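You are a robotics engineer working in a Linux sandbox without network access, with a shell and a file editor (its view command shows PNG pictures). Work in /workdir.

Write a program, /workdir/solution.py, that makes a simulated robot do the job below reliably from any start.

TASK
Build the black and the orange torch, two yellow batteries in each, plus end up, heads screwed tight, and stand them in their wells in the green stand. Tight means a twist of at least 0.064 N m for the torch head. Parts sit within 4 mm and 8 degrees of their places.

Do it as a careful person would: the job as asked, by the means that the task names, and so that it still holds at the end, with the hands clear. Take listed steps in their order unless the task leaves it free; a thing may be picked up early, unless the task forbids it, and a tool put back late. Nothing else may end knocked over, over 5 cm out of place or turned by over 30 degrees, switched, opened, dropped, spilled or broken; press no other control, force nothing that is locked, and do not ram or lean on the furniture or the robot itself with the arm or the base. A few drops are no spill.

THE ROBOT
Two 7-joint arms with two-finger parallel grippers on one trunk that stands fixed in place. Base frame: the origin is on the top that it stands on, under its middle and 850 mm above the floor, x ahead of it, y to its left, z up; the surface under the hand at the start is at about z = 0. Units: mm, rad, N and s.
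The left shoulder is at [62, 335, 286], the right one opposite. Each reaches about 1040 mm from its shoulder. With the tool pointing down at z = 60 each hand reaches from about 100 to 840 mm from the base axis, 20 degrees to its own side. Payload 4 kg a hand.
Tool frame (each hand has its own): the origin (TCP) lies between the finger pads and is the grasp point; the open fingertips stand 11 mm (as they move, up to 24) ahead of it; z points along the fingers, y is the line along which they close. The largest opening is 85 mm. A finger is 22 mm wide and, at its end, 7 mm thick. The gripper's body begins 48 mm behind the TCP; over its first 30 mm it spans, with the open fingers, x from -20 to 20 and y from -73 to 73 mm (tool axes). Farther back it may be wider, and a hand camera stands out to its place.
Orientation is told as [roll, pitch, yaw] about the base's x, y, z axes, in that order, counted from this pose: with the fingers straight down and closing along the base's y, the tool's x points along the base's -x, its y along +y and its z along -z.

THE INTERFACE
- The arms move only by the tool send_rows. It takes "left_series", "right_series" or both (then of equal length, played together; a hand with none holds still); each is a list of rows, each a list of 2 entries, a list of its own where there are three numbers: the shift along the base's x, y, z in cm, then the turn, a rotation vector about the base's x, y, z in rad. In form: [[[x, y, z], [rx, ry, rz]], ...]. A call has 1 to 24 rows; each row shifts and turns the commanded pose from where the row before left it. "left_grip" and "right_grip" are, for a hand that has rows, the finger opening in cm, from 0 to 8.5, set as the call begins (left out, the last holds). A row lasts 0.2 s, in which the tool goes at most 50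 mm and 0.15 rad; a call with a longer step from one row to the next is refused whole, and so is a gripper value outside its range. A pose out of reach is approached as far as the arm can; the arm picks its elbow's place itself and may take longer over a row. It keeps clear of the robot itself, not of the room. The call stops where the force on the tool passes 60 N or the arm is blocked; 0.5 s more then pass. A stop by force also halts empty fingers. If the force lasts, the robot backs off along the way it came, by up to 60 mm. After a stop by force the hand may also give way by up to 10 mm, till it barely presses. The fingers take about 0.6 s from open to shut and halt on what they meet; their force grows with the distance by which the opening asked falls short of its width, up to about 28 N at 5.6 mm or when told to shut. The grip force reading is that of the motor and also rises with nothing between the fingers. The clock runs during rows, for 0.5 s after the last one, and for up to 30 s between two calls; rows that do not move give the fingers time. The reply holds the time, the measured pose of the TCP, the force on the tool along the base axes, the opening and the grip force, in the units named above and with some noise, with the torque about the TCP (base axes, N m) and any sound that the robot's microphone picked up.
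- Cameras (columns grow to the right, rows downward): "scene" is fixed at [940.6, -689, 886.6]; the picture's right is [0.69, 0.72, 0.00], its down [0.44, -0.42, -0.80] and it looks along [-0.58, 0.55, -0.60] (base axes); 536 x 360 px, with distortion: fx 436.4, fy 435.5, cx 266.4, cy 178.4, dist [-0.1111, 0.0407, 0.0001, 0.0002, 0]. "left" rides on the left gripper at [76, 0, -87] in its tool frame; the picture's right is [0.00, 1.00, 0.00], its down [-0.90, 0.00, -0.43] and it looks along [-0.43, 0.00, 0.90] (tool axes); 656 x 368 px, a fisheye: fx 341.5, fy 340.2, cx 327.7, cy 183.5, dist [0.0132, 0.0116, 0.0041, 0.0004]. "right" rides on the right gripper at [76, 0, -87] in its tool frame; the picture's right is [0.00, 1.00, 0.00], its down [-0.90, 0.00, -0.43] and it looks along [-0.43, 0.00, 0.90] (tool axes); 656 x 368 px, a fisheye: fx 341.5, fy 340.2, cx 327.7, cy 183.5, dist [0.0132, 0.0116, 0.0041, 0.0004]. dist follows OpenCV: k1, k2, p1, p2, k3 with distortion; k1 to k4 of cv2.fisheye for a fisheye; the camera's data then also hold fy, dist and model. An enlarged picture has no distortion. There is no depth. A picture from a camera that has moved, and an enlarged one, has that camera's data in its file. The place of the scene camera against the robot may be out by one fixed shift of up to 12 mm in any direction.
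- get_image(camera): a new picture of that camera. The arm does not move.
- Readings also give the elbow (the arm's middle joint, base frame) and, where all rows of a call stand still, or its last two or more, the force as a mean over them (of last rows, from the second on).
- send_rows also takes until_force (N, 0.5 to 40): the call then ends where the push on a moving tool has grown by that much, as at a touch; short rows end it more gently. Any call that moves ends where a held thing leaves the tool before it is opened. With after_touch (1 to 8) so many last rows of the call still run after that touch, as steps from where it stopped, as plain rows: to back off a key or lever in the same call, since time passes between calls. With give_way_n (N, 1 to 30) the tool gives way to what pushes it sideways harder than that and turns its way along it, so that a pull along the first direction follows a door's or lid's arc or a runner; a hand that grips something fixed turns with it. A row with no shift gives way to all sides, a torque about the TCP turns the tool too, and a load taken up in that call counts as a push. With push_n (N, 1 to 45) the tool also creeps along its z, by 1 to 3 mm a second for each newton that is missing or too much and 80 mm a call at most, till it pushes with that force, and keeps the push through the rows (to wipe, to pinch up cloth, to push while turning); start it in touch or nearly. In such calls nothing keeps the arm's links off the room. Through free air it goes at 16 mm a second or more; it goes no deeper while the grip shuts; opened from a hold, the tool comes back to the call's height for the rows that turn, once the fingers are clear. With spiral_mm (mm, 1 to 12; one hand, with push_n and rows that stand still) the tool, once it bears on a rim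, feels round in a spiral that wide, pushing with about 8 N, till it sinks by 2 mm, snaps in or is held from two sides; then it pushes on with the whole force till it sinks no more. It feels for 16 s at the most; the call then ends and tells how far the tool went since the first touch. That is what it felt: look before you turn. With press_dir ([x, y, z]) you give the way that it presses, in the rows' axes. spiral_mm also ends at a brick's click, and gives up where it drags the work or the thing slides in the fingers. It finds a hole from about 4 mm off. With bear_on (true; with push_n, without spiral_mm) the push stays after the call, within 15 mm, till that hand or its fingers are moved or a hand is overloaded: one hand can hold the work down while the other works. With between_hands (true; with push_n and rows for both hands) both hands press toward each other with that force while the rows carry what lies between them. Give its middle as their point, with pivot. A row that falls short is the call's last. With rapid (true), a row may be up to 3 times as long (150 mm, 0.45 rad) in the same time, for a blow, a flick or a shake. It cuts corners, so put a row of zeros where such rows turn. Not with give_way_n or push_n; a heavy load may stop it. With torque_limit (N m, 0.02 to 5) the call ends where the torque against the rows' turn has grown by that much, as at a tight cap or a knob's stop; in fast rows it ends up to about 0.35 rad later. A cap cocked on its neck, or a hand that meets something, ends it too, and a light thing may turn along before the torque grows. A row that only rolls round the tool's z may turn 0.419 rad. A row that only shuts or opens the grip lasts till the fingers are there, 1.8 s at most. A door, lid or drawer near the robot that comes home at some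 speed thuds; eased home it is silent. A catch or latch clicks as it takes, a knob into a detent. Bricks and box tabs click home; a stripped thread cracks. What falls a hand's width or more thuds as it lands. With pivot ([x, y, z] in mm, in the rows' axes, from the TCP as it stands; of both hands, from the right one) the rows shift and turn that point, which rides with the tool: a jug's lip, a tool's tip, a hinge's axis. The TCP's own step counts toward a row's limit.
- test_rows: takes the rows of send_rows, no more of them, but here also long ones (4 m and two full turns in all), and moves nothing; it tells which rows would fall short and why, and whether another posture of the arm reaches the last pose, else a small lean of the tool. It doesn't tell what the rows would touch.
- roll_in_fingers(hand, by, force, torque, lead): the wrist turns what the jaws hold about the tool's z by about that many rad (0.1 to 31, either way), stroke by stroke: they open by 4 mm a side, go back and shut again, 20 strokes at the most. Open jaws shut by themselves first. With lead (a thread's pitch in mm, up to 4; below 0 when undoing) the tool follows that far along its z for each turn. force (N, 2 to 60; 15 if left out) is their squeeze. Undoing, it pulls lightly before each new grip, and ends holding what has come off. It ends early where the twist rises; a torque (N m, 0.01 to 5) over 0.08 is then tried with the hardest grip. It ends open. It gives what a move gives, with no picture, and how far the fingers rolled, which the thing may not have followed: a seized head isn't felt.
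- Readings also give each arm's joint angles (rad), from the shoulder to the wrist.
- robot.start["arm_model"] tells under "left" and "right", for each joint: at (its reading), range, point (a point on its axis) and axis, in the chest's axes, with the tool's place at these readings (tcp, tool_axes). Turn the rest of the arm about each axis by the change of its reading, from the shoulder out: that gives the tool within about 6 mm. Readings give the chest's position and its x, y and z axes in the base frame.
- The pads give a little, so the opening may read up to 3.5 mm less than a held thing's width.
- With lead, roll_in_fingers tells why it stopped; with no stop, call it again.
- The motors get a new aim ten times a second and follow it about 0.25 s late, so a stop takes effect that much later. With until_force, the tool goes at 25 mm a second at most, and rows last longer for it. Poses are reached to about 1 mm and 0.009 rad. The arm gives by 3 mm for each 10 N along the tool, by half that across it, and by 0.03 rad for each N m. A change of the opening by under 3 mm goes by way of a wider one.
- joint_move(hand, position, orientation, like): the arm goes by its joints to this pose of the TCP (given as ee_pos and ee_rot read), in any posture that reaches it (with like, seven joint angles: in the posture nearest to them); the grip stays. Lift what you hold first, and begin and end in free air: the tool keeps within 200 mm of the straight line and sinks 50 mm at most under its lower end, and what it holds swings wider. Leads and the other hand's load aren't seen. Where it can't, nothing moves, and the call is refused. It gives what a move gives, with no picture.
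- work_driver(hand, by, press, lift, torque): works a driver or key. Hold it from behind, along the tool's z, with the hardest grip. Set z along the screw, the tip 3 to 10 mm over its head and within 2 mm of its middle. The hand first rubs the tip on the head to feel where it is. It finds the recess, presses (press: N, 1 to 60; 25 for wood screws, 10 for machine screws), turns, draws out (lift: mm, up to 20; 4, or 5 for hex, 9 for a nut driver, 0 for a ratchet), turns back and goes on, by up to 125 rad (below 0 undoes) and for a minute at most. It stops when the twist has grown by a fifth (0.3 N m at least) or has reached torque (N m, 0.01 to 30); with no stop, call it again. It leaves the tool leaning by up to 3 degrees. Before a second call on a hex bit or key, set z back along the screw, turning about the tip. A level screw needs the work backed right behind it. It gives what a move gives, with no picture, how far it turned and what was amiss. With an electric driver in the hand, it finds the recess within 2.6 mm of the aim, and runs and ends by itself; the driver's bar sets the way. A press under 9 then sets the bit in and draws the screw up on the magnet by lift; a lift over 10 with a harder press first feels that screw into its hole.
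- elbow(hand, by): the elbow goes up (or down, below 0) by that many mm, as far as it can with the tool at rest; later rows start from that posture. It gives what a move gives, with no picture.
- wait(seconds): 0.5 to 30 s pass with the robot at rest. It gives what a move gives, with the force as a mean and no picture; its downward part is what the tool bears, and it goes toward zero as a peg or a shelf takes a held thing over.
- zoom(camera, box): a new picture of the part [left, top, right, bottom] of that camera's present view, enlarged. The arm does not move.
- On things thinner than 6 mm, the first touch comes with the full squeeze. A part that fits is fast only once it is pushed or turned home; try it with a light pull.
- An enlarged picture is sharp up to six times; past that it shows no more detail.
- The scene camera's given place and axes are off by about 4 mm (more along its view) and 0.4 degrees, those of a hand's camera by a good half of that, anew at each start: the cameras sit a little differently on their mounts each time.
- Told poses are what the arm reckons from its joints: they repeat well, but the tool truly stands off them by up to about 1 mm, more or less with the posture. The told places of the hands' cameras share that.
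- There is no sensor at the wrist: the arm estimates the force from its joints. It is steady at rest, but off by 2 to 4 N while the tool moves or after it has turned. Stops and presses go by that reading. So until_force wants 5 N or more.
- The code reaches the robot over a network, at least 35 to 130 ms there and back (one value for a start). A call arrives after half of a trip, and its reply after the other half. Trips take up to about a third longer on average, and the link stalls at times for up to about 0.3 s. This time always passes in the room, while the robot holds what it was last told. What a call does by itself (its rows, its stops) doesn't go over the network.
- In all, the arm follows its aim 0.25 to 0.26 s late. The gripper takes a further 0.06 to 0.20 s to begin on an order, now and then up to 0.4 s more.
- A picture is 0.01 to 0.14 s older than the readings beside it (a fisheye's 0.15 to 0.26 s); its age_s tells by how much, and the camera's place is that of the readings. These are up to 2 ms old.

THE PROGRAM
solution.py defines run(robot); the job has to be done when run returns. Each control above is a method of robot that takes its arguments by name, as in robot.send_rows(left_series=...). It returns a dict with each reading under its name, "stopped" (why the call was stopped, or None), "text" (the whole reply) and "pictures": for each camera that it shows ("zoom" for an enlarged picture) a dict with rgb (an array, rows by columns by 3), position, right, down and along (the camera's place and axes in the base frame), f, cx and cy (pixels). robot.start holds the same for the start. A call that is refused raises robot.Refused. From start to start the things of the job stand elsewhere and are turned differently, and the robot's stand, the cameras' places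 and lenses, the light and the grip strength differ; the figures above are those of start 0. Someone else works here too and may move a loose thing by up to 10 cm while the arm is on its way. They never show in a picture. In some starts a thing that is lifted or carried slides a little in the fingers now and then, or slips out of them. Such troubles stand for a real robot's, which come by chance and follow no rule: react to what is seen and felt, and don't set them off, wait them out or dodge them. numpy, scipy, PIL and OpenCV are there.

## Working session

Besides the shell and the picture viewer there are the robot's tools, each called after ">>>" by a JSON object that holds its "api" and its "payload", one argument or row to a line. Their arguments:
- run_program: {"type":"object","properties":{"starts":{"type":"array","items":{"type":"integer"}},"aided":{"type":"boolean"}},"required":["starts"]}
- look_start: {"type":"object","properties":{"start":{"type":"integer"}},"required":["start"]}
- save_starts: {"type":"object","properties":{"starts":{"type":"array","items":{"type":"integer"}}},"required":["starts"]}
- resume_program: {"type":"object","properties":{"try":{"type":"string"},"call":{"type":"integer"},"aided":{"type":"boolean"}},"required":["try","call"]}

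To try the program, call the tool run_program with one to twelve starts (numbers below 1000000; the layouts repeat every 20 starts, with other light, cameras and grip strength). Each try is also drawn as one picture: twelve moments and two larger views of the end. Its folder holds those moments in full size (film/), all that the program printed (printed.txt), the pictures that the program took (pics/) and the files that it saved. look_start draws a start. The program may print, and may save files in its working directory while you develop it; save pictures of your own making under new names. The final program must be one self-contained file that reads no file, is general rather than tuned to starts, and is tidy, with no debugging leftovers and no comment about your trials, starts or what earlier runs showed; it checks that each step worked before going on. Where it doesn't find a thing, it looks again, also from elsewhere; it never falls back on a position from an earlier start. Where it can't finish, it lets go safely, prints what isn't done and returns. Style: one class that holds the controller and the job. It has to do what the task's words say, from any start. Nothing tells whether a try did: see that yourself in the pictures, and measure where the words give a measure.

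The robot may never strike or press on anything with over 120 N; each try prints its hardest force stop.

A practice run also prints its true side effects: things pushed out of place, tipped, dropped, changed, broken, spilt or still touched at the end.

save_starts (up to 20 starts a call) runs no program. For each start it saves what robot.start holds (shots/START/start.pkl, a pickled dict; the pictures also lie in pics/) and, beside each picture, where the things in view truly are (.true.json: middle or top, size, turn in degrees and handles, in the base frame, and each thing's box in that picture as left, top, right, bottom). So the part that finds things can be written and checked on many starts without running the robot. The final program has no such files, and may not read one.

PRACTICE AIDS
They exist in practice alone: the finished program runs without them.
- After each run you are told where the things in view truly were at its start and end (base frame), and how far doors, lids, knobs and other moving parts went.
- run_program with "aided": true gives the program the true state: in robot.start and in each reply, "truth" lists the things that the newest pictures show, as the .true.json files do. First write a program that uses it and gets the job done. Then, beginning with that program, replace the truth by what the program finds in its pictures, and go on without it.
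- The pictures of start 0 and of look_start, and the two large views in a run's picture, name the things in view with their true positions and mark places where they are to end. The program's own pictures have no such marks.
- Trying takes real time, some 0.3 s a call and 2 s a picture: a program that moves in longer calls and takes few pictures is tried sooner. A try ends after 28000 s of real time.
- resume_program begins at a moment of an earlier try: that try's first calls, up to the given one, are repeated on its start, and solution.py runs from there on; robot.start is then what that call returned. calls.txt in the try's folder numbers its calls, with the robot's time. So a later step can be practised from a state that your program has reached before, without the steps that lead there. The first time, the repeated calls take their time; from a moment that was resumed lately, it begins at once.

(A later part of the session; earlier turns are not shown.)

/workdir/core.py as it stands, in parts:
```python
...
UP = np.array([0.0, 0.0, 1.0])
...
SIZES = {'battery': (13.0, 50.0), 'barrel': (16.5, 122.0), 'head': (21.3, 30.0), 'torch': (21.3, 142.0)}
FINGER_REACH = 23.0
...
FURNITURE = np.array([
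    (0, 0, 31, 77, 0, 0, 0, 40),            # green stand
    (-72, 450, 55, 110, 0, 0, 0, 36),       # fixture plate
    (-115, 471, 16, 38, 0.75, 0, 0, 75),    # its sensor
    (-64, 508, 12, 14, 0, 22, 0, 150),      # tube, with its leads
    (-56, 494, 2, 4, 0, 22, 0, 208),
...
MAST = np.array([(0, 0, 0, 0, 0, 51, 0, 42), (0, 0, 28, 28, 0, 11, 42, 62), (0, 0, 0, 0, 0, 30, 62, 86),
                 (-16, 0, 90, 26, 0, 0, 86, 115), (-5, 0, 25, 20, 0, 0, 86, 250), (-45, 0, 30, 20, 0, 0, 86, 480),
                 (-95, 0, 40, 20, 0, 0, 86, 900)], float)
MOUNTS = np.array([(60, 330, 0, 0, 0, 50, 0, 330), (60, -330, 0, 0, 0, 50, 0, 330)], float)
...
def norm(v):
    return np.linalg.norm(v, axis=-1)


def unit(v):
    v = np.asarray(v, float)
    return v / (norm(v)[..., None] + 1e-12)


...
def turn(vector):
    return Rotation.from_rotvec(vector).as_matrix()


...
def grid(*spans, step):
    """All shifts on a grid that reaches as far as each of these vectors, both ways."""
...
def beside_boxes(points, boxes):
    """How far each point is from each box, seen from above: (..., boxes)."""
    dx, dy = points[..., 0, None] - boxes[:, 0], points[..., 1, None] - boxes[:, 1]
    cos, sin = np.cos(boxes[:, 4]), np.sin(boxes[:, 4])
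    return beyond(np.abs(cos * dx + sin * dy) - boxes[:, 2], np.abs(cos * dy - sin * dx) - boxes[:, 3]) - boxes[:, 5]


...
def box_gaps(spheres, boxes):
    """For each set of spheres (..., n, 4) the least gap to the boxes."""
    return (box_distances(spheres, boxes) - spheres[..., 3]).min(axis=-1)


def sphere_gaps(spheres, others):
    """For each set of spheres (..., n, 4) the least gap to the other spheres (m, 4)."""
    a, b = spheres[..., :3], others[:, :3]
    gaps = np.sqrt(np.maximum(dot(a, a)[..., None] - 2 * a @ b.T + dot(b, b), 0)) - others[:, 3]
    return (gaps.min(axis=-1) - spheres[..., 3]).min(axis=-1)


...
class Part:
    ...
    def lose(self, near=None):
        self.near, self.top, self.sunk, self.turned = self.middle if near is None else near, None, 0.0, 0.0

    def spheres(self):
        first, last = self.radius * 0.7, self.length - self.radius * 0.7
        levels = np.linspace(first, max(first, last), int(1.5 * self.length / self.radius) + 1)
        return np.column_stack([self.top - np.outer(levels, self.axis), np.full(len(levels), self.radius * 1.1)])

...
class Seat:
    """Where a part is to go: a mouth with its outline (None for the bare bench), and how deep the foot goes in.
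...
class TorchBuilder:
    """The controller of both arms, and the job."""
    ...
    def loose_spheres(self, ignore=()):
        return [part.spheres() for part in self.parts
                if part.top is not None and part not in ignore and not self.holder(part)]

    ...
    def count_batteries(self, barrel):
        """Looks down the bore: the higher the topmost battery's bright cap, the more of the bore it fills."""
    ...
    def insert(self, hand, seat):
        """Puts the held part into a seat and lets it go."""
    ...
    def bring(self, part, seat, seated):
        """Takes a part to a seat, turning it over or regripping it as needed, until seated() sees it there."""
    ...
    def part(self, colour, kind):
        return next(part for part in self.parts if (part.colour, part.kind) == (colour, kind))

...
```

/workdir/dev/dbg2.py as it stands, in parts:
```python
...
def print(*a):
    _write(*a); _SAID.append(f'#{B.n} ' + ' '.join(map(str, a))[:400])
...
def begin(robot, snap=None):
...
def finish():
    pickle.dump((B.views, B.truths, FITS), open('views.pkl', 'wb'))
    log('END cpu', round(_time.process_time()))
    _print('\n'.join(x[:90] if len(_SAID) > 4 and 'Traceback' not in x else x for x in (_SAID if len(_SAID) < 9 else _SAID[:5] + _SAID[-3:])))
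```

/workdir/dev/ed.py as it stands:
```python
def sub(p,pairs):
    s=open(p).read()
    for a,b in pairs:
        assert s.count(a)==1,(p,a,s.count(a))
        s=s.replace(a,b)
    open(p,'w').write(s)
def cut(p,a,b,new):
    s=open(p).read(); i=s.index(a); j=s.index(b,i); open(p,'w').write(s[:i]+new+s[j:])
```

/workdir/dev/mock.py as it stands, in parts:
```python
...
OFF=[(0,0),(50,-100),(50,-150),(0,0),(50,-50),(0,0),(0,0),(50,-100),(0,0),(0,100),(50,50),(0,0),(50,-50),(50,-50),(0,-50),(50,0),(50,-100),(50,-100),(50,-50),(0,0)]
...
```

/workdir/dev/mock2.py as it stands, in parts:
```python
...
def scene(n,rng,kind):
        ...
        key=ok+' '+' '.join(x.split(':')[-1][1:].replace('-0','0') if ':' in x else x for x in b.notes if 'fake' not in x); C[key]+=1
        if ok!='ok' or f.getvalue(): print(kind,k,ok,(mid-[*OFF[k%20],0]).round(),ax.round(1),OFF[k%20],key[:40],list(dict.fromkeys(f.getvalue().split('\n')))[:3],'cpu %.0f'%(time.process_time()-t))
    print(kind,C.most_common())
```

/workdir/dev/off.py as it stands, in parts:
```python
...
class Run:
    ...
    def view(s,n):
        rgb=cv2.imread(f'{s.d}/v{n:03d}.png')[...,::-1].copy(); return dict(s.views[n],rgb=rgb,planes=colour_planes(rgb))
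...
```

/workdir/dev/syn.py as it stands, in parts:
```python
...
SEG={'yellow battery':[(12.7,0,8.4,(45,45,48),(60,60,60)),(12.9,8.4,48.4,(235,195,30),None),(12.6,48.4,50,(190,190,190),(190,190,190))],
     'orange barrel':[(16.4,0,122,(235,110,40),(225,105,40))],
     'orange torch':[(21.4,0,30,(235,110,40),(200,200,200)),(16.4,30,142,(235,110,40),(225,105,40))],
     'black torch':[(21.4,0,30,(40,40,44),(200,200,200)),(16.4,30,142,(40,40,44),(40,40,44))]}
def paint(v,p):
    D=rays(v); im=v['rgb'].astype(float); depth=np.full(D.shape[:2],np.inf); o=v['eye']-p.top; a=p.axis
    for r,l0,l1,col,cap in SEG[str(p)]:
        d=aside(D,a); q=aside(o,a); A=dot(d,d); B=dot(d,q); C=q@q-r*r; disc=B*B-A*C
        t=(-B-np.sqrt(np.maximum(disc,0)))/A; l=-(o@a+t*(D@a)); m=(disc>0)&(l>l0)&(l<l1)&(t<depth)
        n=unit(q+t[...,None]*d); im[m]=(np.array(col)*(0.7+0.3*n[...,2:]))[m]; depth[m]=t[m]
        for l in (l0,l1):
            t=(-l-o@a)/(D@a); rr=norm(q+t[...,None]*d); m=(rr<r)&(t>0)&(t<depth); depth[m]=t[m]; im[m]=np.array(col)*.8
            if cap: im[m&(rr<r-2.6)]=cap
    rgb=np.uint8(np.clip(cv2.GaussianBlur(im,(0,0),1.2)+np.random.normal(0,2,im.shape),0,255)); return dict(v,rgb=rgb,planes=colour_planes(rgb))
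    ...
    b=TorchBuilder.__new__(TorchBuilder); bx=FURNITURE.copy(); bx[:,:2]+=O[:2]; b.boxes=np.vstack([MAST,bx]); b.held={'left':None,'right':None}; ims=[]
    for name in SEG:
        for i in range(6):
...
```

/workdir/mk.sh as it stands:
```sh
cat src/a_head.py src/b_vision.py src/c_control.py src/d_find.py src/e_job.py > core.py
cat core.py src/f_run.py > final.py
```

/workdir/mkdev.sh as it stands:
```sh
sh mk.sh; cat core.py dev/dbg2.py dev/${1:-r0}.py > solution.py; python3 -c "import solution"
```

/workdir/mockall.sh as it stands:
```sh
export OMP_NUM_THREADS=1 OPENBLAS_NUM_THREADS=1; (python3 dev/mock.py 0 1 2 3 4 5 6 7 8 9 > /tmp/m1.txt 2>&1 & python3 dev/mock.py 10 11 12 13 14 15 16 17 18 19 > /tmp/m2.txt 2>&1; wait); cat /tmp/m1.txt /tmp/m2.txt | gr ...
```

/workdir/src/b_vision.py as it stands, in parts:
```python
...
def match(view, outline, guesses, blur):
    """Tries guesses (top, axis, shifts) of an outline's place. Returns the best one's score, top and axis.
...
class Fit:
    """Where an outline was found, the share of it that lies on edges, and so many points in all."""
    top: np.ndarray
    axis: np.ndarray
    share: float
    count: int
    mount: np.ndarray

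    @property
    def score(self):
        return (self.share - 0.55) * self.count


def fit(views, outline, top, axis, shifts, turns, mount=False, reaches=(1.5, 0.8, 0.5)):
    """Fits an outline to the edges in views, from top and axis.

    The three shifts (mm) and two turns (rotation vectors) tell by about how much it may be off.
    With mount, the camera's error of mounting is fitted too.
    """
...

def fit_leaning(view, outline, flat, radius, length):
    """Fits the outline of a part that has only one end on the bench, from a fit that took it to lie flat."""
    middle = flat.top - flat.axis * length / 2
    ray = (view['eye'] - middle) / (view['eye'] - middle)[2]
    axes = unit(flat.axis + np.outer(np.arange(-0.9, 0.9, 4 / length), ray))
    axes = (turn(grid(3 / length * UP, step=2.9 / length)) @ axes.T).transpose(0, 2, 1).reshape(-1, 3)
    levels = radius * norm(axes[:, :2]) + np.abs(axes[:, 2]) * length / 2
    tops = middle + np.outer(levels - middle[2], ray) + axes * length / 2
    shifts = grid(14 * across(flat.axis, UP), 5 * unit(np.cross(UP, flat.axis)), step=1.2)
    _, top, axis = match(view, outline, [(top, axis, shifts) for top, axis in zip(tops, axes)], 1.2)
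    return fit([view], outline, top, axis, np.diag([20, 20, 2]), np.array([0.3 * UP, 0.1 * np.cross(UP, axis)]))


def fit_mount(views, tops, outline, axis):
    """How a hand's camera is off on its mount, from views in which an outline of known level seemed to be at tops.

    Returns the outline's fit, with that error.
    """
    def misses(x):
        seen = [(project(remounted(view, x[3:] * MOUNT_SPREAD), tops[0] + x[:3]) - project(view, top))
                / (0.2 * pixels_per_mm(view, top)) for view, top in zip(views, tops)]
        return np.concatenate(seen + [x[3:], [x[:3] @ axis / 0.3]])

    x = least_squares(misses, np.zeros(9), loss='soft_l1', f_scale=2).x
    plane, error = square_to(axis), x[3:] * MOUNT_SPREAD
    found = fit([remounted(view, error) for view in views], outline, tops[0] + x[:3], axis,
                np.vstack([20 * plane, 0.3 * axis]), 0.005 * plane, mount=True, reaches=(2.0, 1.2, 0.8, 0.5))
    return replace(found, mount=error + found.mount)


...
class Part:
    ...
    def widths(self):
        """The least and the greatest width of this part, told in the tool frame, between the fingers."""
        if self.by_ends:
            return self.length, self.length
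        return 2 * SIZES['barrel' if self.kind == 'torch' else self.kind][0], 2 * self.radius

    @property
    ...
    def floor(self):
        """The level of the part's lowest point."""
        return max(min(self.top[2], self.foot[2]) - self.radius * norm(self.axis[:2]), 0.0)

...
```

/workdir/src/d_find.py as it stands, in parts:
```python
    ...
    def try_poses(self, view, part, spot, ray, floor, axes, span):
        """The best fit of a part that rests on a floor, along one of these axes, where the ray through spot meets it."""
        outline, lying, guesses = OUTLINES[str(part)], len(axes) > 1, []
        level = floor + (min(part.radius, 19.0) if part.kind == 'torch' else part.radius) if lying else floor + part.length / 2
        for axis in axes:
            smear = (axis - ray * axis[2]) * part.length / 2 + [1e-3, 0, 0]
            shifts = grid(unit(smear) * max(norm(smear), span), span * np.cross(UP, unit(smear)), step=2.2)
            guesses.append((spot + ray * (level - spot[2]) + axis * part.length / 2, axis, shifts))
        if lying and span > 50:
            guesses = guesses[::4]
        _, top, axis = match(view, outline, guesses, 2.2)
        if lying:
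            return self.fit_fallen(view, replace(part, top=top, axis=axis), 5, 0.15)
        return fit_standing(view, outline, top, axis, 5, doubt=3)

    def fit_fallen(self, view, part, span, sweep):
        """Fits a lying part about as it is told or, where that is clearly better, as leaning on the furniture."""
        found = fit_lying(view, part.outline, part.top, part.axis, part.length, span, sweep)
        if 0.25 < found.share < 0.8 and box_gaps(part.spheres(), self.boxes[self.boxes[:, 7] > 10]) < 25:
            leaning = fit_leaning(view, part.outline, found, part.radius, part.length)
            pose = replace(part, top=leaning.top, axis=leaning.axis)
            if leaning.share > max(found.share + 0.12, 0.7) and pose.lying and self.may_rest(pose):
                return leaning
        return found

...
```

View /workdir/v/m.png

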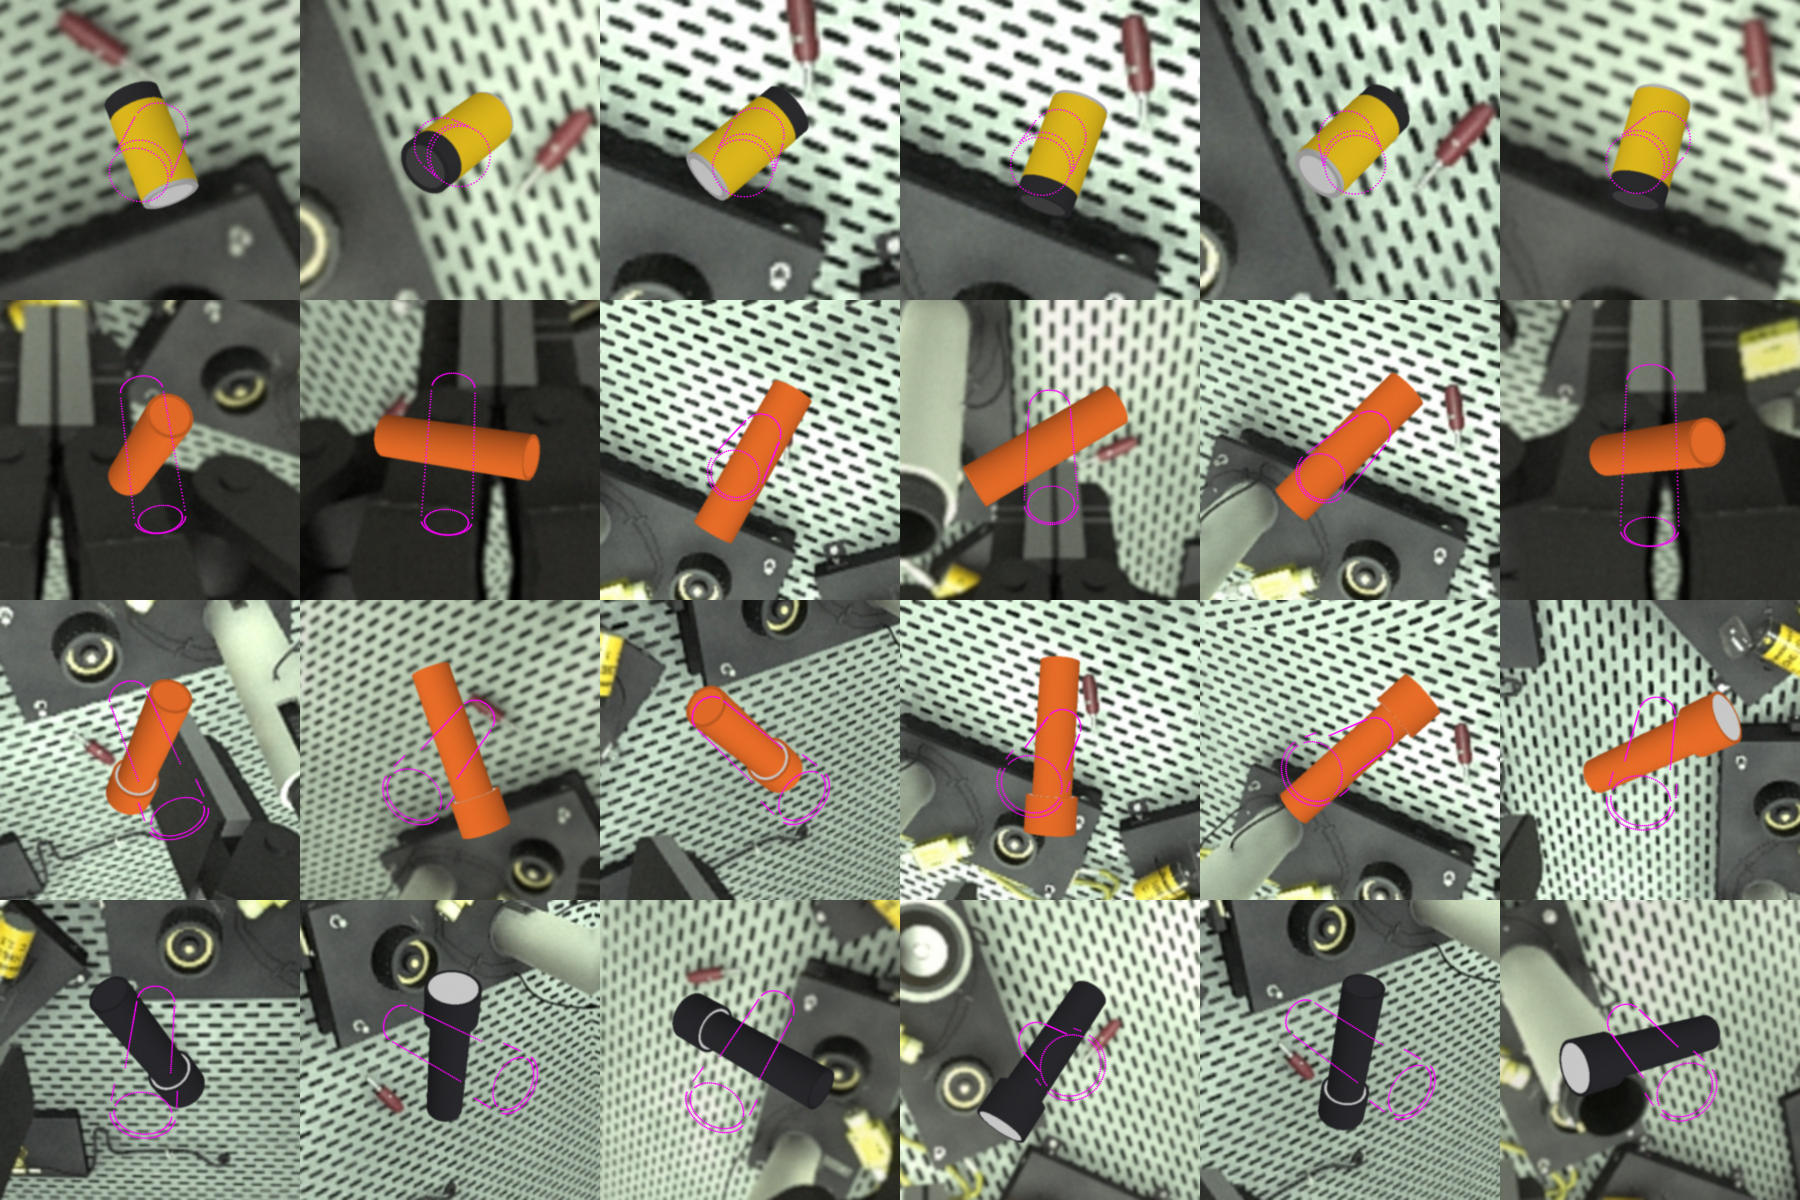

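```bash
cd /workdir; grep "^OFF" dev/mock.py >> dev/off.py; sed -i '/from mock import OFF/d' dev/wire.py; sed -i 's/if cap: im\[m&(rr<r-2.6)\]=cap/if cap and (l==l0)==(l0==0): im[m\&(rr<r-2.6)]=cap/' dev/syn.py; python3 dev/syn.py
```

```text
yellow battery slope 0.67 err 18.0 tilt -0.00 0.4s
yellow battery slope 0.67 False 0.4s
yellow battery slope 0.67 False 0.4s
yellow battery slope 0.67 err 0.6 tilt 0.62 0.4s
yellow battery slope 0.67 False 0.4s
yellow battery slope 0.67 err 0.4 tilt 0.61 0.4s
orange barrel slope 0.39 err 1.5 tilt -0.37 0.8s
orange barrel slope 0.38 err 8.1 tilt -0.37 0.8s
orange barrel slope 0.33 err 3.1 tilt -0.34 0.8s
orange barrel slope 0.45 err 3.8 tilt 0.45 0.8s
orange barrel slope 0.40 err 3.5 tilt -0.42 0.8s
orange barrel slope 0.49 err 5.6 tilt -0.46 1.7s
orange torch slope 0.28 err 0.5 tilt -0.27 1.1s
orange torch slope 0.27 err 0.8 tilt 0.27 1.1s
orange torch slope 0.28 err 0.8 tilt -0.27 1.3s
orange torch slope 0.35 err 2.2 tilt 0.31 1.3s
orange torch slope 0.30 err 0.6 tilt -0.30 1.4s
orange torch slope 0.27 err 4.0 tilt 0.29 1.3s
black torch slope 0.34 err 3.9 tilt -0.32 1.3s
black torch slope 0.34 err 4.4 tilt 0.34 1.4s
black torch slope 0.43 False 1.4s
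black torch slope 0.42 err 4.1 tilt 0.44 1.2s
black torch slope 0.27 err 5.7 tilt -0.26 1.4s
black torch slope 0.40 err 1.6 tilt 0.40 1.4s
```

View /workdir/v/m.png

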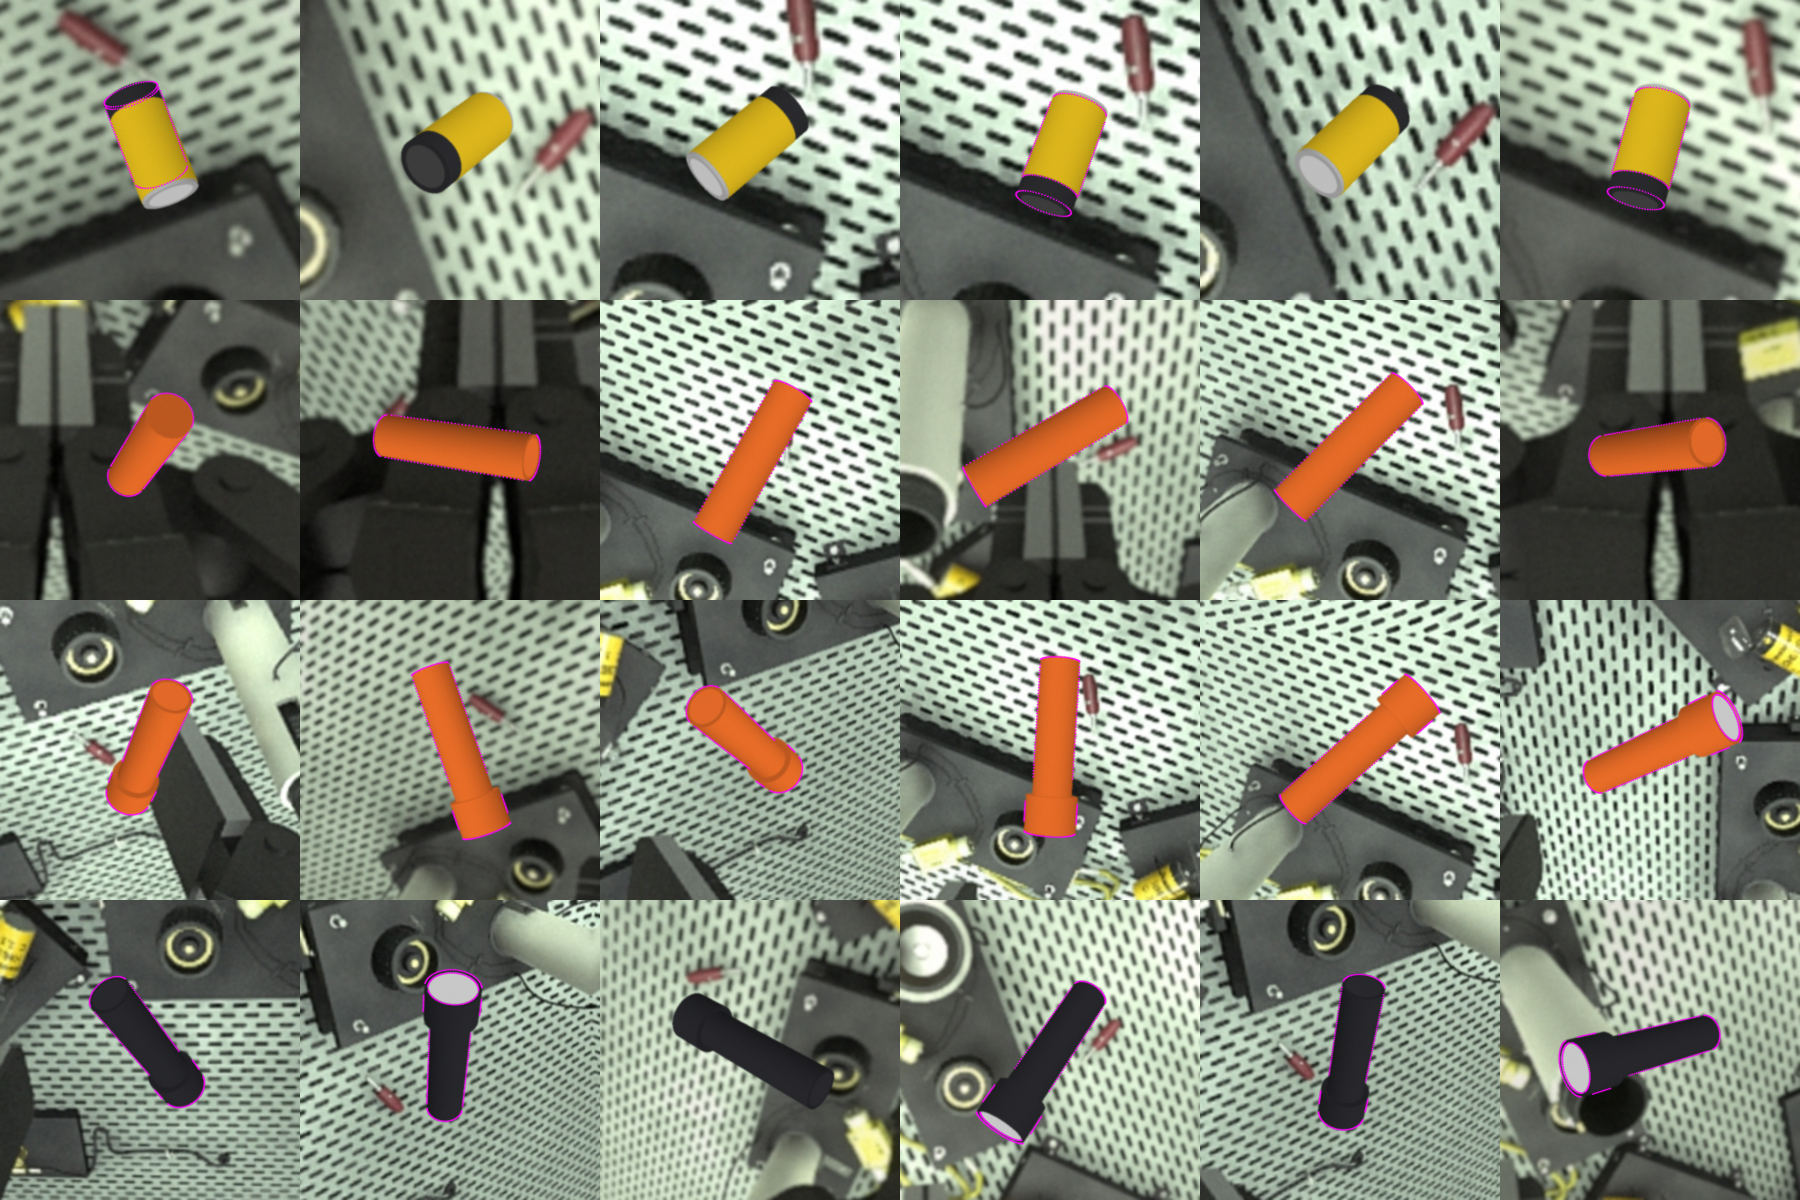

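```bash
cd /workdir; cat > /tmp/p.py <<'E'
import sys; sys.path.insert(0,'dev')
import core
fl=core.fit_leaning
def f(view,outline,flat,r,l):
    x=fl(view,outline,flat,r,l)
    if l==50: print('    flat %.2f lean %.2f tilt %.2f'%(flat.share,x.share,x.axis[2]))
    return x
core.fit_leaning=f
mr=core.TorchBuilder.may_rest
def m(s,p):
    r=mr(s,p)
    if p.length==50 and p.lying and abs(p.axis[2])>.1: print('      rest',r,core.box_gaps(p.spheres(),s.boxes[s.boxes[:,7]>10]))
    return r
core.TorchBuilder.may_rest=m
exec(open('dev/syn.py').read().replace('for name in SEG:','for name in list(SEG)[:1]:'))
E
python3 /tmp/p.py
```

```text
    flat 0.70 lean 0.72 tilt -0.02
yellow battery slope 0.67 err 18.0 tilt -0.00 0.6s
    flat 0.49 lean 0.48 tilt 0.26
yellow battery slope 0.67 False 0.5s
    flat 0.61 lean 0.66 tilt -0.05
yellow battery slope 0.67 False 0.5s
    flat 0.67 lean 0.86 tilt 0.62
      rest True 2.1965160688533594
      rest True 2.1965160688533594
yellow battery slope 0.67 err 0.7 tilt 0.62 0.5s
    flat 0.54 lean 0.53 tilt -0.19
yellow battery slope 0.67 False 0.5s
    flat 0.68 lean 0.83 tilt 0.61
      rest True 1.5634709847505057
      rest True 1.5634709847505057
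yellow battery slope 0.67 err 0.4 tilt 0.61 0.5s
```

```bash
cd /workdir; python3 - <<'E'
import sys; sys.path.insert(0,'dev')
from ed import sub,cut
cut('src/b_vision.py','def fit_leaning','def fit_mount','''def fit_leaning(view, outline, flat, radius, length):
    """Fits the outline of a part that has only one end on the bench, from a fit that took it to lie flat."""
    middle, side = flat.top - flat.axis * length / 2, unit(np.cross(UP, flat.axis))
    ray = (view['eye'] - middle) / (view['eye'] - middle)[2]
    axes = unit(flat.axis + grid(0.9 * ray, 13 / length * side, step=4 / length))
    levels = radius * norm(axes[:, :2]) + np.abs(axes[:, 2]) * length / 2
    tops = middle + np.outer(levels - middle[2], ray) + axes * length / 2
    shifts = grid(14 * np.cross(side, UP), 6 * side, step=1.5)
    _, top, axis = match(view, outline, [(top, axis, shifts) for top, axis in zip(tops, axes)], 1.5)
    return fit([view], outline, top, axis, np.diag([20, 20, 0.7]), np.array([0.3 * UP, 0.1 * side]), reaches=(2.5, 1.5, 0.8, 0.5))


''')
E
sh mk.sh; python3 dev/syn.py; python3 dev/syn.py 1 | cut -c1-60 | paste - - 
```

```text
yellow battery slope 0.67 err 18.0 tilt -0.00 0.7s
yellow battery slope 0.67 False 0.7s
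yellow battery slope 0.67 False 0.7s
yellow battery slope 0.67 err 0.4 tilt 0.62 0.6s
yellow battery slope 0.67 False 0.7s
yellow battery slope 0.67 err 0.9 tilt 0.61 0.6s
orange barrel slope 0.39 err 1.2 tilt -0.37 1.6s
orange barrel slope 0.38 err 3.8 tilt -0.33 1.5s
orange barrel slope 0.33 err 3.1 tilt -0.36 1.2s
orange barrel slope 0.45 err 6.5 tilt 0.51 1.3s
orange barrel slope 0.40 err 3.3 tilt -0.43 1.2s
orange barrel slope 0.49 err 1.3 tilt -0.46 3.2s
orange torch slope 0.28 err 0.4 tilt -0.27 1.9s
orange torch slope 0.27 err 1.5 tilt 0.25 1.9s
orange torch slope 0.28 err 0.6 tilt -0.27 2.0s
orange torch slope 0.35 err 2.8 tilt 0.30 1.5s
orange torch slope 0.30 err 0.6 tilt -0.30 1.8s
orange torch slope 0.27 err 5.4 tilt 0.29 1.7s
black torch slope 0.34 err 0.9 tilt -0.33 1.7s
black torch slope 0.34 err 5.2 tilt 0.35 1.7s
black torch slope 0.43 False 1.5s
black torch slope 0.42 False 1.3s
black torch slope 0.27 err 1.5 tilt -0.27 1.6s
black torch slope 0.40 err 3.8 tilt 0.41 1.7s
yellow battery slope 0.67 err 23.7 tilt -0.00 0.8s	yellow battery slope 0.67 False 0.8s
yellow battery slope 0.67 err 7.0 tilt 0.58 0.7s	yellow battery slope 0.67 False 0.7s
yellow battery slope 0.67 err 17.8 tilt 0.01 0.7s	yellow battery slope 0.67 False 0.7s
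orange barrel slope 0.37 False 1.4s	orange barrel slope 0.37 err 3.4 tilt -0.33 1.7s
orange barrel slope 0.39 False 1.4s	orange barrel slope 0.34 err 2.8 tilt -0.37 1.2s
orange barrel slope 0.33 err 1.8 tilt -0.31 1.2s	orange barrel slope 0.37 err 1.7 tilt -0.34 1.1s
orange torch slope 0.31 err 0.4 tilt -0.31 1.9s	orange torch slope 0.35 err 5.7 tilt 0.35 1.9s
orange torch slope 0.29 err 0.7 tilt -0.28 1.8s	orange torch slope 0.29 err 5.1 tilt 0.29 2.1s
orange torch slope 0.36 err 0.8 tilt -0.37 1.7s	orange torch slope 0.35 err 22.4 tilt 0.37 2.2s
black torch slope 0.31 err 0.9 tilt -0.30 1.7s	black torch slope 0.33 err 7.3 tilt 0.34 2.2s
black torch slope 0.42 err 0.9 tilt -0.41 2.0s	black torch slope 0.35 False 2.6s
black torch slope 0.30 err 1.5 tilt -0.29 2.2s	black torch slope 0.37 err 1.6 tilt 0.34 1.8s
```

```bash
cd /workdir; python3 - <<'E'
import sys; sys.path.insert(0,'dev')
from ed import sub,cut
sub('src/b_vision.py',[
('''    @property
    def length(self):''','''    @property
    def least_radius(self):
        return SIZES['barrel' if self.kind == 'torch' else self.kind][0]

    @property
    def mean_radius(self):
        return (self.least_radius + self.radius) / 2

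    @property
    def length(self):'''),
('''        if self.by_ends:
            return self.length, self.length
        return 2 * SIZES['barrel' if self.kind == 'torch' else self.kind][0], 2 * self.radius
''','''        return (self.length, self.length) if self.by_ends else (2 * self.least_radius, 2 * self.radius)
'''),
("- self.radius * norm(self.axis[:2]), 0.0)","- self.mean_radius * norm(self.axis[:2]), 0.0)"),
])
sub('src/d_find.py',[
("level = floor + (min(part.radius, 19.0) if part.kind == 'torch' else part.radius) if lying else floor + part.length / 2","level = floor + (part.mean_radius if lying else part.length / 2)"),
("found, part.radius, part.length)","found, part.mean_radius, part.length)"),
])
E
sh mk.sh; nproc; sh mockall.sh; export OMP_NUM_THREADS=1; (python3 dev/mock2.py battery,barrel 0 30 > /tmp/a.txt & python3 dev/mock2.py head,torch 0 30 > /tmp/b.txt; wait); cat /tmp/a.txt /tmp/b.txt | cut -c1-420
```

```text
2
      1 0 (0, 0) sim 425 calls 196 cpu 5 10 ybat:l-0 ybat:l15 bhea:l-165 bhea:r-0 btor:r15 obar:r15 ybat:r15 ybat:l-0 ohea:l-0 otor:l-15
      1 1 (50, -100) sim 417 calls 192 cpu 5 10 ybat:l15 ybat:l-0 bhea:l-165 bhea:r-0 btor:r-0 obar:r-0 ybat:r15 ybat:l-0 ohea:l-0 otor:r-0
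      1 2 (50, -150) sim 421 calls 194 cpu 5 10 ybat:l-0 ybat:l-0 bhea:l-165 bhea:r0 btor:r-0 obar:r-0 ybat:r15 ybat:l-15 ohea:l-0 otor:r-0
      1 3 (0, 0) sim 405 calls 186 cpu 4 10 ybat:l15 ybat:l15 bhea:l-165 bhea:r-0 btor:r15 obar:r-15 ybat:r15 ybat:r30 ohea:r15 otor:r15
      1 4 (50, -50) sim 407 calls 188 cpu 4 10 ybat:l15 ybat:l-0 bhea:l-165 bhea:r0 btor:r15 obar:r15 ybat:r15 ybat:r15 ohea:r15 otor:r-15
      1 5 (0, 0) sim 414 calls 190 cpu 5 10 ybat:l15 ybat:l-0 bhea:l-165 bhea:r0 btor:r15 obar:l-0 ybat:l-0 ybat:l-15 ohea:l15 otor:l15
      1 6 (0, 0) sim 410 calls 189 cpu 4 10 ybat:l-0 ybat:l-0 bhea:l-165 bhea:r0 btor:r15 obar:r-15 ybat:r15 ybat:r30 ohea:r15 otor:r15
      1 7 (50, -100) sim 398 calls 185 cpu 4 10 ybat:l15 ybat:l-0 bhea:l-165 bhea:r-0 btor:r-0 obar:r45 ybat:r15 ybat:r15 ohea:r15 otor:r-0
      1 8 (0, 0) sim 408 calls 189 cpu 5 10 ybat:r-15 ybat:r-15 bhea:r-165 bhea:l0 btor:l-0 obar:l-0 ybat:l15 ybat:l15 ohea:l-0 otor:l-15
      1 9 (0, 100) sim 414 calls 191 cpu 5 10 ybat:l15 ybat:l-0 bhea:r-165 bhea:l0 btor:l-0 obar:l-0 ybat:l30 ybat:l-0 ohea:l15 otor:l-0
      1 10 (50, 50) sim 421 calls 194 cpu 5 10 ybat:l-0 ybat:r15 bhea:r-165 bhea:l0 btor:l0 obar:l-0 ybat:l15 ybat:l-0 ohea:l-0 otor:l15
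      1 11 (0, 0) sim 408 calls 188 cpu 5 10 ybat:l15 ybat:l15 bhea:l-165 bhea:r0 btor:r15 obar:r15 ybat:r-15 ybat:r15 ohea:r15 otor:r15
      1 12 (50, -50) sim 428 calls 196 cpu 5 10 ybat:l-0 ybat:l15 bhea:l-165 bhea:r0 btor:r15 obar:r15 ybat:r15 ybat:l-0 ohea:l-0 otor:l30
      1 13 (50, -50) sim 422 calls 196 cpu 5 10 ybat:r15 ybat:r15 bhea:r-165 bhea:l-0 btor:l-15 obar:l-0 ybat:l-0 ybat:l-0 ohea:l-0 otor:l30
      1 14 (0, -50) sim 407 calls 189 cpu 4 10 ybat:l15 ybat:l-0 bhea:l-165 bhea:r0 btor:r-0 obar:r-15 ybat:l-0 ybat:l-0 ohea:l-0 otor:l-15
      1 15 (50, 0) sim 401 calls 186 cpu 5 10 ybat:l-0 ybat:l-0 bhea:r-165 bhea:l0 btor:l0 obar:l-0 ybat:l-0 ybat:l15 ohea:l-0 otor:l-15
      1 16 (50, -100) sim 419 calls 192 cpu 5 10 ybat:l-0 ybat:l-0 bhea:l-165 bhea:r-0 btor:r0 obar:r15 ybat:r15 ybat:l-0 ohea:l-0 otor:r-0
      1 17 (50, -100) sim 410 calls 188 cpu 5 10 ybat:l15 ybat:l-0 bhea:l-165 bhea:r0 btor:r0 obar:r-0 ybat:r15 ybat:r15 ohea:l-0 otor:r-0
      1 18 (50, -50) sim 415 calls 193 cpu 5 10 ybat:l-0 ybat:l-0 bhea:l-165 bhea:r0 btor:r15 obar:r-15 ybat:r15 ybat:l-0 ohea:l-0 otor:l30
      1 19 (0, 0) sim 410 calls 188 cpu 4 10 ybat:l-0 ybat:l-0 bhea:l-165 bhea:r-0 btor:r15 obar:r30 ybat:r15 ybat:r30 ohea:r15 otor:r15
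battery [('ok 60', 6), ('ok -60', 5), ('ok -45', 4), ('ok 90', 4), ('ok 135 0', 4), ('ok -90 0', 3), ('ok -75', 2), ('ok 75', 2)]
barrel [('ok 90 (down) 0', 4), ('ok 60 (down) 0', 3), ('ok -60', 3), ('ok 135 0', 3), ('ok 90 (down) 15', 2), ('ok 105 0', 2), ('ok -90 0', 2), ('ok 90 0', 2), ('ok 120 0', 2), ('ok -45 (down) 0', 1), ('ok 120 0 (down) 0', 1), ('ok 75 (down) 45', 1), ('ok -75 (down) 15', 1), ('ok 60 (down) -15', 1), ('ok -60 (down) 0', 1), ('ok -105 0', 1)]
head [('ok 60', 11), ('ok 90', 4), ('ok 105 0', 3), ('ok -60', 3), ('ok 45', 1), ('ok -90 (lay ends) 90 0', 1), ('ok -90 (lay ends) 90', 1), ('ok -105 0', 1), ('ok 135 0', 1), ('ok 90 0', 1), ('ok -90 0', 1), ('ok 75', 1), ('ok -75', 1)]
torch [('ok 135 0', 6), ('ok -90 0', 6), ('ok 120 0', 3), ('ok -45', 3), ('ok 60', 3), ('ok 90 0', 3), ('ok -60', 2), ('ok 75', 1), ('ok -150 0', 1), ('ok -90 0 (down) 0', 1), ('ok -90 (down) 15', 1)]
```

```bash
cd /workdir; cat > dev/mock3.py <<'E'
"""parts that lie on a plate or lean on one"""
from mock2 import *
def place(b,p,rng,mode):
    plates=b.boxes[np.isin(b.boxes[:,7],(27,36))]; solid=np.vstack([b.boxes[b.boxes[:,7]>5],MOUNTS])
    while True:
        q=plates[rng.integers(2)]; az=rng.random()*7; h=np.array([np.cos(az),np.sin(az),0]); mid=np.array([q[0],q[1],0])+[*rng.uniform(-150,150,2),0]
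        if mode=='on':
            if beside_boxes(mid,q[None])[0]>-5: continue
            mid[2]=q[7]+p.mean_radius; p.axis=h
        else:
            s=rng.uniform(.15,.5); p.axis=(h*np.cos(s)+UP*np.sin(s))*rng.choice([-1,1]); mid[2]=p.mean_radius*np.cos(s)+np.sin(s)*p.length/2
        p.top=mid+p.axis*p.length/2; sp=p.spheres(); sp[:,3]=p.least_radius; g=box_gaps(sp,solid)
        if g>-1 and (mode=='on' or (box_gaps(sp,q[None])<1 and beside_boxes(mid,q[None])[0]>5)) and sphere_gaps(sp,np.concatenate(b.loose_spheres([p])))>0: return
for kind in sys.argv[1].split(','):
  for mode in ('on','lean')[:1+(kind in('barrel','torch'))]:
    C=collections.Counter()
    for k in range(int(sys.argv[2]),int(sys.argv[3])):
        rng=np.random.default_rng(k); b,p,seat=scene(k%20,rng,kind); b.rng=rng; place(b,p,rng,mode); mid=p.middle; ax=p.axis; f=io.StringIO(); t=time.process_time()
        try:
            with contextlib.redirect_stdout(f): b.bring(p,seat,lambda:True)
            ok='ok'
        except Trouble as e: ok='FAIL'
        key=ok+' '+' '.join(x.split(':')[-1][1:].replace('-0','0') if ':' in x else x for x in b.notes if 'fake' not in x); C[ok]+=1
        if ok!='ok' or f.getvalue(): print(kind,k,ok,(mid-[395+OFF[k%20][0],OFF[k%20][1]-225,0]).round(),ax.round(1),OFF[k%20],key[:40],list(dict.fromkeys(f.getvalue().split('\n')))[:3],'cpu %.0f'%(time.process_time()-t))
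    print(kind,mode,C.most_common())
E
export OMP_NUM_THREADS=1; (python3 dev/mock3.py battery,barrel 0 30 > /tmp/a.txt 2>&1 & python3 dev/mock3.py head,torch 0 30 > /tmp/b.txt 2>&1; wait); cat /tmp/a.txt /tmp/b.txt | cut -c1-250
```

```text
battery on [('ok', 30)]
barrel on [('ok', 30)]
barrel lean [('ok', 30)]
head on [('ok', 30)]
torch on [('ok', 30)]
torch 23 FAIL [-119.  573.   46.] [ 0.9 -0.1  0.4] (0, 0) FAIL  ['no hand can grip the black torch', ''] cpu 0
torch 25 ok [ 31. 545.  48.] [-0.7  0.5 -0.4] (0, 0) ok 165 (lay) 135 0 ['the hands cannot meet', ''] cpu 1
torch lean [('ok', 29), ('FAIL', 1)]
```

```bash
cd /workdir; ls dev; ls runs/020_start57/*.pkl; sed -n 80,90p runs/020_start57/calls.txt | cut -c1-160; ls -t dev/r*.py | head -3 | xargs tail -n 30
```

```text
cal.py
cal2.py
core_old.py
dbg.py
dbg2.py
drops.py
e1.py
e2.py
e3.py
e4.py
e5.py
e6.py
e7.py
e8.py
ed.py
ex.py
g1.py
g2.py
g3.py
g4.py
gauges.pkl
lib.py
mock.py
mock2.py
mock3.py
off.py
ortho.py
r0.py
r1.py
rect.py
reg.pkl
reg1.py
reg2.py
syn.py
t1.py
t10.py
t11.py
t12.py
t13.py
t14.py
t15.py
t16.py
t17.py
t18.py
t19.py
t2.py
t3.py
t4.py
t5.py
t6.py
t7.py
t8.py
t9.py
tri.py
tri1.py
wire.py
runs/020_start57/s053_bring.pkl
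runs/020_start57/s053_load_batteries.pkl
runs/020_start57/s053_mount_barrel.pkl
runs/020_start57/s075_bring.pkl
runs/020_start57/views.pkl
80 97.9 s send_rows
81 98.7 s send_rows
82 101.0 s send_rows
83 102.7 s send_rows
84 103.9 s send_rows
85 106.3 s send_rows
86 108.9 s wait
87 110.5 s send_rows
88 110.5 s zoom
89 110.7 s get_image
90 110.9 s zoom
==> dev/r1.py <==
    b = begin(robot)
    def reset(h, p=None, a=None):
        p = b.position(h) if p is None else p; a = b.axes(h) if a is None else a
        like = ideal(b, h, p, a)
        log('like', like)
        try:
            r = b.call('joint_move', hand=h, position=p.tolist(), orientation=Rotation.from_matrix(a @ TOOL_DOWN).as_euler('xyz').tolist(), like=like.tolist())
            log('   got', np.array(b.state[h + '_joint angles']), 'miss', b.position(h) - p, round(Rotation.from_matrix(a @ b.axes(h).T).magnitude(), 4))
        except Trouble as t: pass
    try:
        for h in HANDS: reset(h)
        b.find_stand()
        for h in HANDS: reset(h)
        b.park('right')
        reset('right')
        top, axis = b.tube.top + 14 * b.tube.axis, b.tube.axis
        for i, (roll, height) in enumerate(((-2.3, 120), (-1.9, 50), (-0.5, 50), (0.9, 50), (2.3, 35), (0, 50))):
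            p = top + height * axis
            b.go('left', p, b.rolled('left', p, -axis, roll))
            if i % 2: b.call('elbow', hand='left', by=200)
            reset('left')
        log('pure roll')
        for k in range(2):
            b.call('send_rows', left_series=[[[0, 0, 0], (b.axes('left')[:, 2] * 0.4).tolist()]] * 4)
        log('joint moves')
        for p, roll in (([250, 100, 330.], 0), ([250, -150, 300.], -2), ([200, -50, 150.], 1), ([200, 250, 330.], 0)):
            p = np.array(p); reset('left', p, b.rolled('left', p, -UP, roll))
    except Exception:
        _print(traceback.format_exc())
    finish()

==> dev/reg2.py <==
from off import *
import core
ref=[x for x in pickle.load(open('/workdir/dev/reg.pkl','rb')) if x[5]>.72 and '49' not in x[0]]
runs={}
rng=np.random.default_rng(0)
data=[]
for k,n,name,t,a,sh,c in ref:
    r=runs.setdefault(k,Run(k)) if k not in runs else runs[k]
    data.append((k,n,name,r.view(n),t,a,sh,rng.uniform(-5,5,2)@square_to(a)))
for soft,floor in ((.15,-1),(.15,-.3)):
    core.SOFT,core.FLOOR=soft,floor; bad=[];errs=[]
    for k,n,name,v,t,a,sh,off in data:
        f=fit_standing(v,OUTLINES[name],t+off,a,14); errs.append(norm(f.top-t))
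        if errs[-1]>.4: bad.append(f'{k[-2:]}#{n} {name} {errs[-1]:.1f} {f.share:.2f}/{sh:.2f}')
    print(soft,floor,len(data),np.mean(errs).round(3),bad,flush=True)

==> dev/reg1.py <==
# build a reference set of close standing fits
from off import *
import glob,os
out=[]
for d in sorted(glob.glob('/workdir/runs/014_*')):
    k=os.path.basename(d); r=Run(k); seen=set()
    log=open(d+'/printed.txt').read().split('\n')
    gauged={int(l.split()[0][1:])+1 for l in log if ' gauge ' in l}|{int(l.split()[0][1:])+1 for l in log if ' recognise ' in l}
    for n,name,t,a,sh,nv in r.fits:
        if nv>1 or n in gauged or n in seen or n>310 or abs(a[2])<.9 or n<50: continue
        v=r.view(n)
        if norm(v['eye']-t)>300: continue
        seen.add(n); o=OUTLINES[name]; pl=square_to(a)
        starts=[t] if sh>.85 else [t+s for s in grid(3*pl[0],3*pl[1],step=1.5)]
        f=max((fit([v],o,s,a,np.vstack([20*pl,.2*a]),.002*pl) for s in starts),key=lambda f:f.share)
        out.append((k,n,name,f.top,a,f.share,f.count))
        if f.share<.75 or norm(f.top-t)>.4: print(k,n,name,f'{sh:.2f}->{f.share:.2f} n{f.count} moved {norm(f.top-t):.1f}')
pickle.dump(out,open('/workdir/dev/reg.pkl','wb')); print(len(out))
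```

```bash
cd /workdir; cat > dev/r2.py <<'E'
def run(robot):
    b = begin(robot, '/workdir/runs/020_start57/s075_bring.pkl')
    try:
        old = b.boxes[len(MAST)]; boxes = FURNITURE + [0, 0, 0, 0, old[4], 0, 0, 0]
        boxes[:, :2] = old[:2] + boxes[:, :2] @ turn(old[4] * UP)[:2, :2].T
        b.boxes = np.vstack([MAST, boxes]); b.parked = {'right'}
        barrel = b.part('black', 'barrel')
        battery = min((p for p in b.parts if p.kind == 'battery'), key=lambda p: norm(p.top - barrel.top))
        battery.lose(np.array([371.0, -7.0, 190.0]))
        b.bring(battery, Seat('black rim', barrel.top, barrel.axis, 50 - FINGER_REACH - 3, False), lambda: b.count_batteries(barrel) == 2)
        print('ok')
    except Exception:
        print(traceback.format_exc())
    finish()
E
sh mkdev.sh r2
```

```text
(no output)
```

>>> {"api": "resume_program", "payload": {
  "try": "020_start57",
  "call": 88,
  "aided": true
}}

```text
start 57: the program ran to its end; ended at 238 s after 70 calls; force stops 0; side effects: none; picture: runs/021_start57/film.png
truly, at the start (base frame, mm): torch barrel middle [388.0, 170.0, 162.0], turned -81.0 degrees; long life battery middle [168.0, 87.0, 25.0], turned 39.0 degrees; long life battery middle [249.0, -134.0, 25.0], turned -178.0 degrees; torch barrel middle [214.0, -53.0, 61.0], turned 52.0 degrees; long life battery middle [295.0, -174.0, 25.0], turned -2.0 degrees; long life battery middle [348.0, -142.0, 25.0], turned -109.0 degrees; torch head middle [373.0, 77.0, 51.0], turned -90.0 degrees; torch head middle [253.0, -247.0, 15.0], turned -59.0 degrees; black torch switch middle [370.0, 165.0, 181.0], slid to -0.0 (shut 0.0, open 7.0); optical fibre middle [359.0, 209.0, 106.0]; optical fibre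 middle [422.0, 174.0, 97.0]; torch head middle [550.0, -408.0, 135.0], turned -82.0 degrees; sprung fixture plate middle [374.0, 145.0, 57.0], slid to -0.0 (shut 0.0, open 4.0); alkaline battery middle [347.0, -346.0, 29.0], turned -40.0 degrees; rechargeable battery middle [295.0, -344.0, 29.0], turned -90.0 degrees; torch head middle [550.0, -473.0, 135.0], turned -102.0 degrees
truly, at the end (base frame, mm): torch barrel middle [388.0, 170.0, 162.0], turned -79.0 degrees; long life battery middle [249.0, -134.0, 25.0], turned -178.0 degrees; torch barrel middle [214.0, -53.0, 61.0], turned 52.0 degrees; long life battery middle [295.0, -174.0, 25.0], turned -2.0 degrees; long life battery middle [392.0, 165.0, 194.0], turned -21.0 degrees; torch head middle [373.0, 77.0, 51.0], turned -90.0 degrees; torch head middle [253.0, -247.0, 15.0], turned -59.0 degrees; black torch switch middle [371.0, 164.0, 181.0], slid to 0.0 (shut 0.0, open 7.0); optical fibre middle [359.0, 209.0, 106.0]; optical fibre middle [422.0, 174.0, 97.0]; tester contact slider middle [280.0, -577.0, 40.0], slid to 30.0 (shut 0.0, open 30.0); sprung fixture plate middle [374.0, 145.0, 57.0], slid to -0.0 (shut 0.0, open 4.0); battery test button middle [242.0, -570.0, 26.0], slid to -0.0 (shut 0.0, open 3.0); battery tester middle [267.0, -535.0, 24.0], turned -90.0 degrees; blackened torch bulb middle [415.0, -550.0, 19.0], turned -90.0 degrees; torch head middle [550.0, -538.0, 135.0], turned -87.0 degrees
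truly, parts that move: black torch switch slides from 0 (shut) to 7 (open) mm: -0 at the start, -0 to -0 on the way, 0 at the end; sprung fixture plate slides from 0 (shut) to 4 (open) mm: -0 at the start, -0 to -0 on the way, -0 at the end; red torch switch slides from 0 (shut) to 7 (open) mm: 0 at the start, 0 to 0 on the way, 0 at the end; tester contact slider slides from 0 (shut) to 30 (open) mm: 30 at the start, 30 to 30 on the way, 30 at the end; battery test button slides from 0 (shut) to 3 (open) mm: -0 at the start, -0 to -0 on the way, -0 at the end; limit switch roller lever turns from 0 (shut) to 9 (open) degrees: -0 at the start, -0 to -0 on the way, -0 at the end; orange torch switch slides from 0 (shut) to 7 (open) mm: 0 at the start, 0 to 0 on the way, 0 at the end
#145 ok
```

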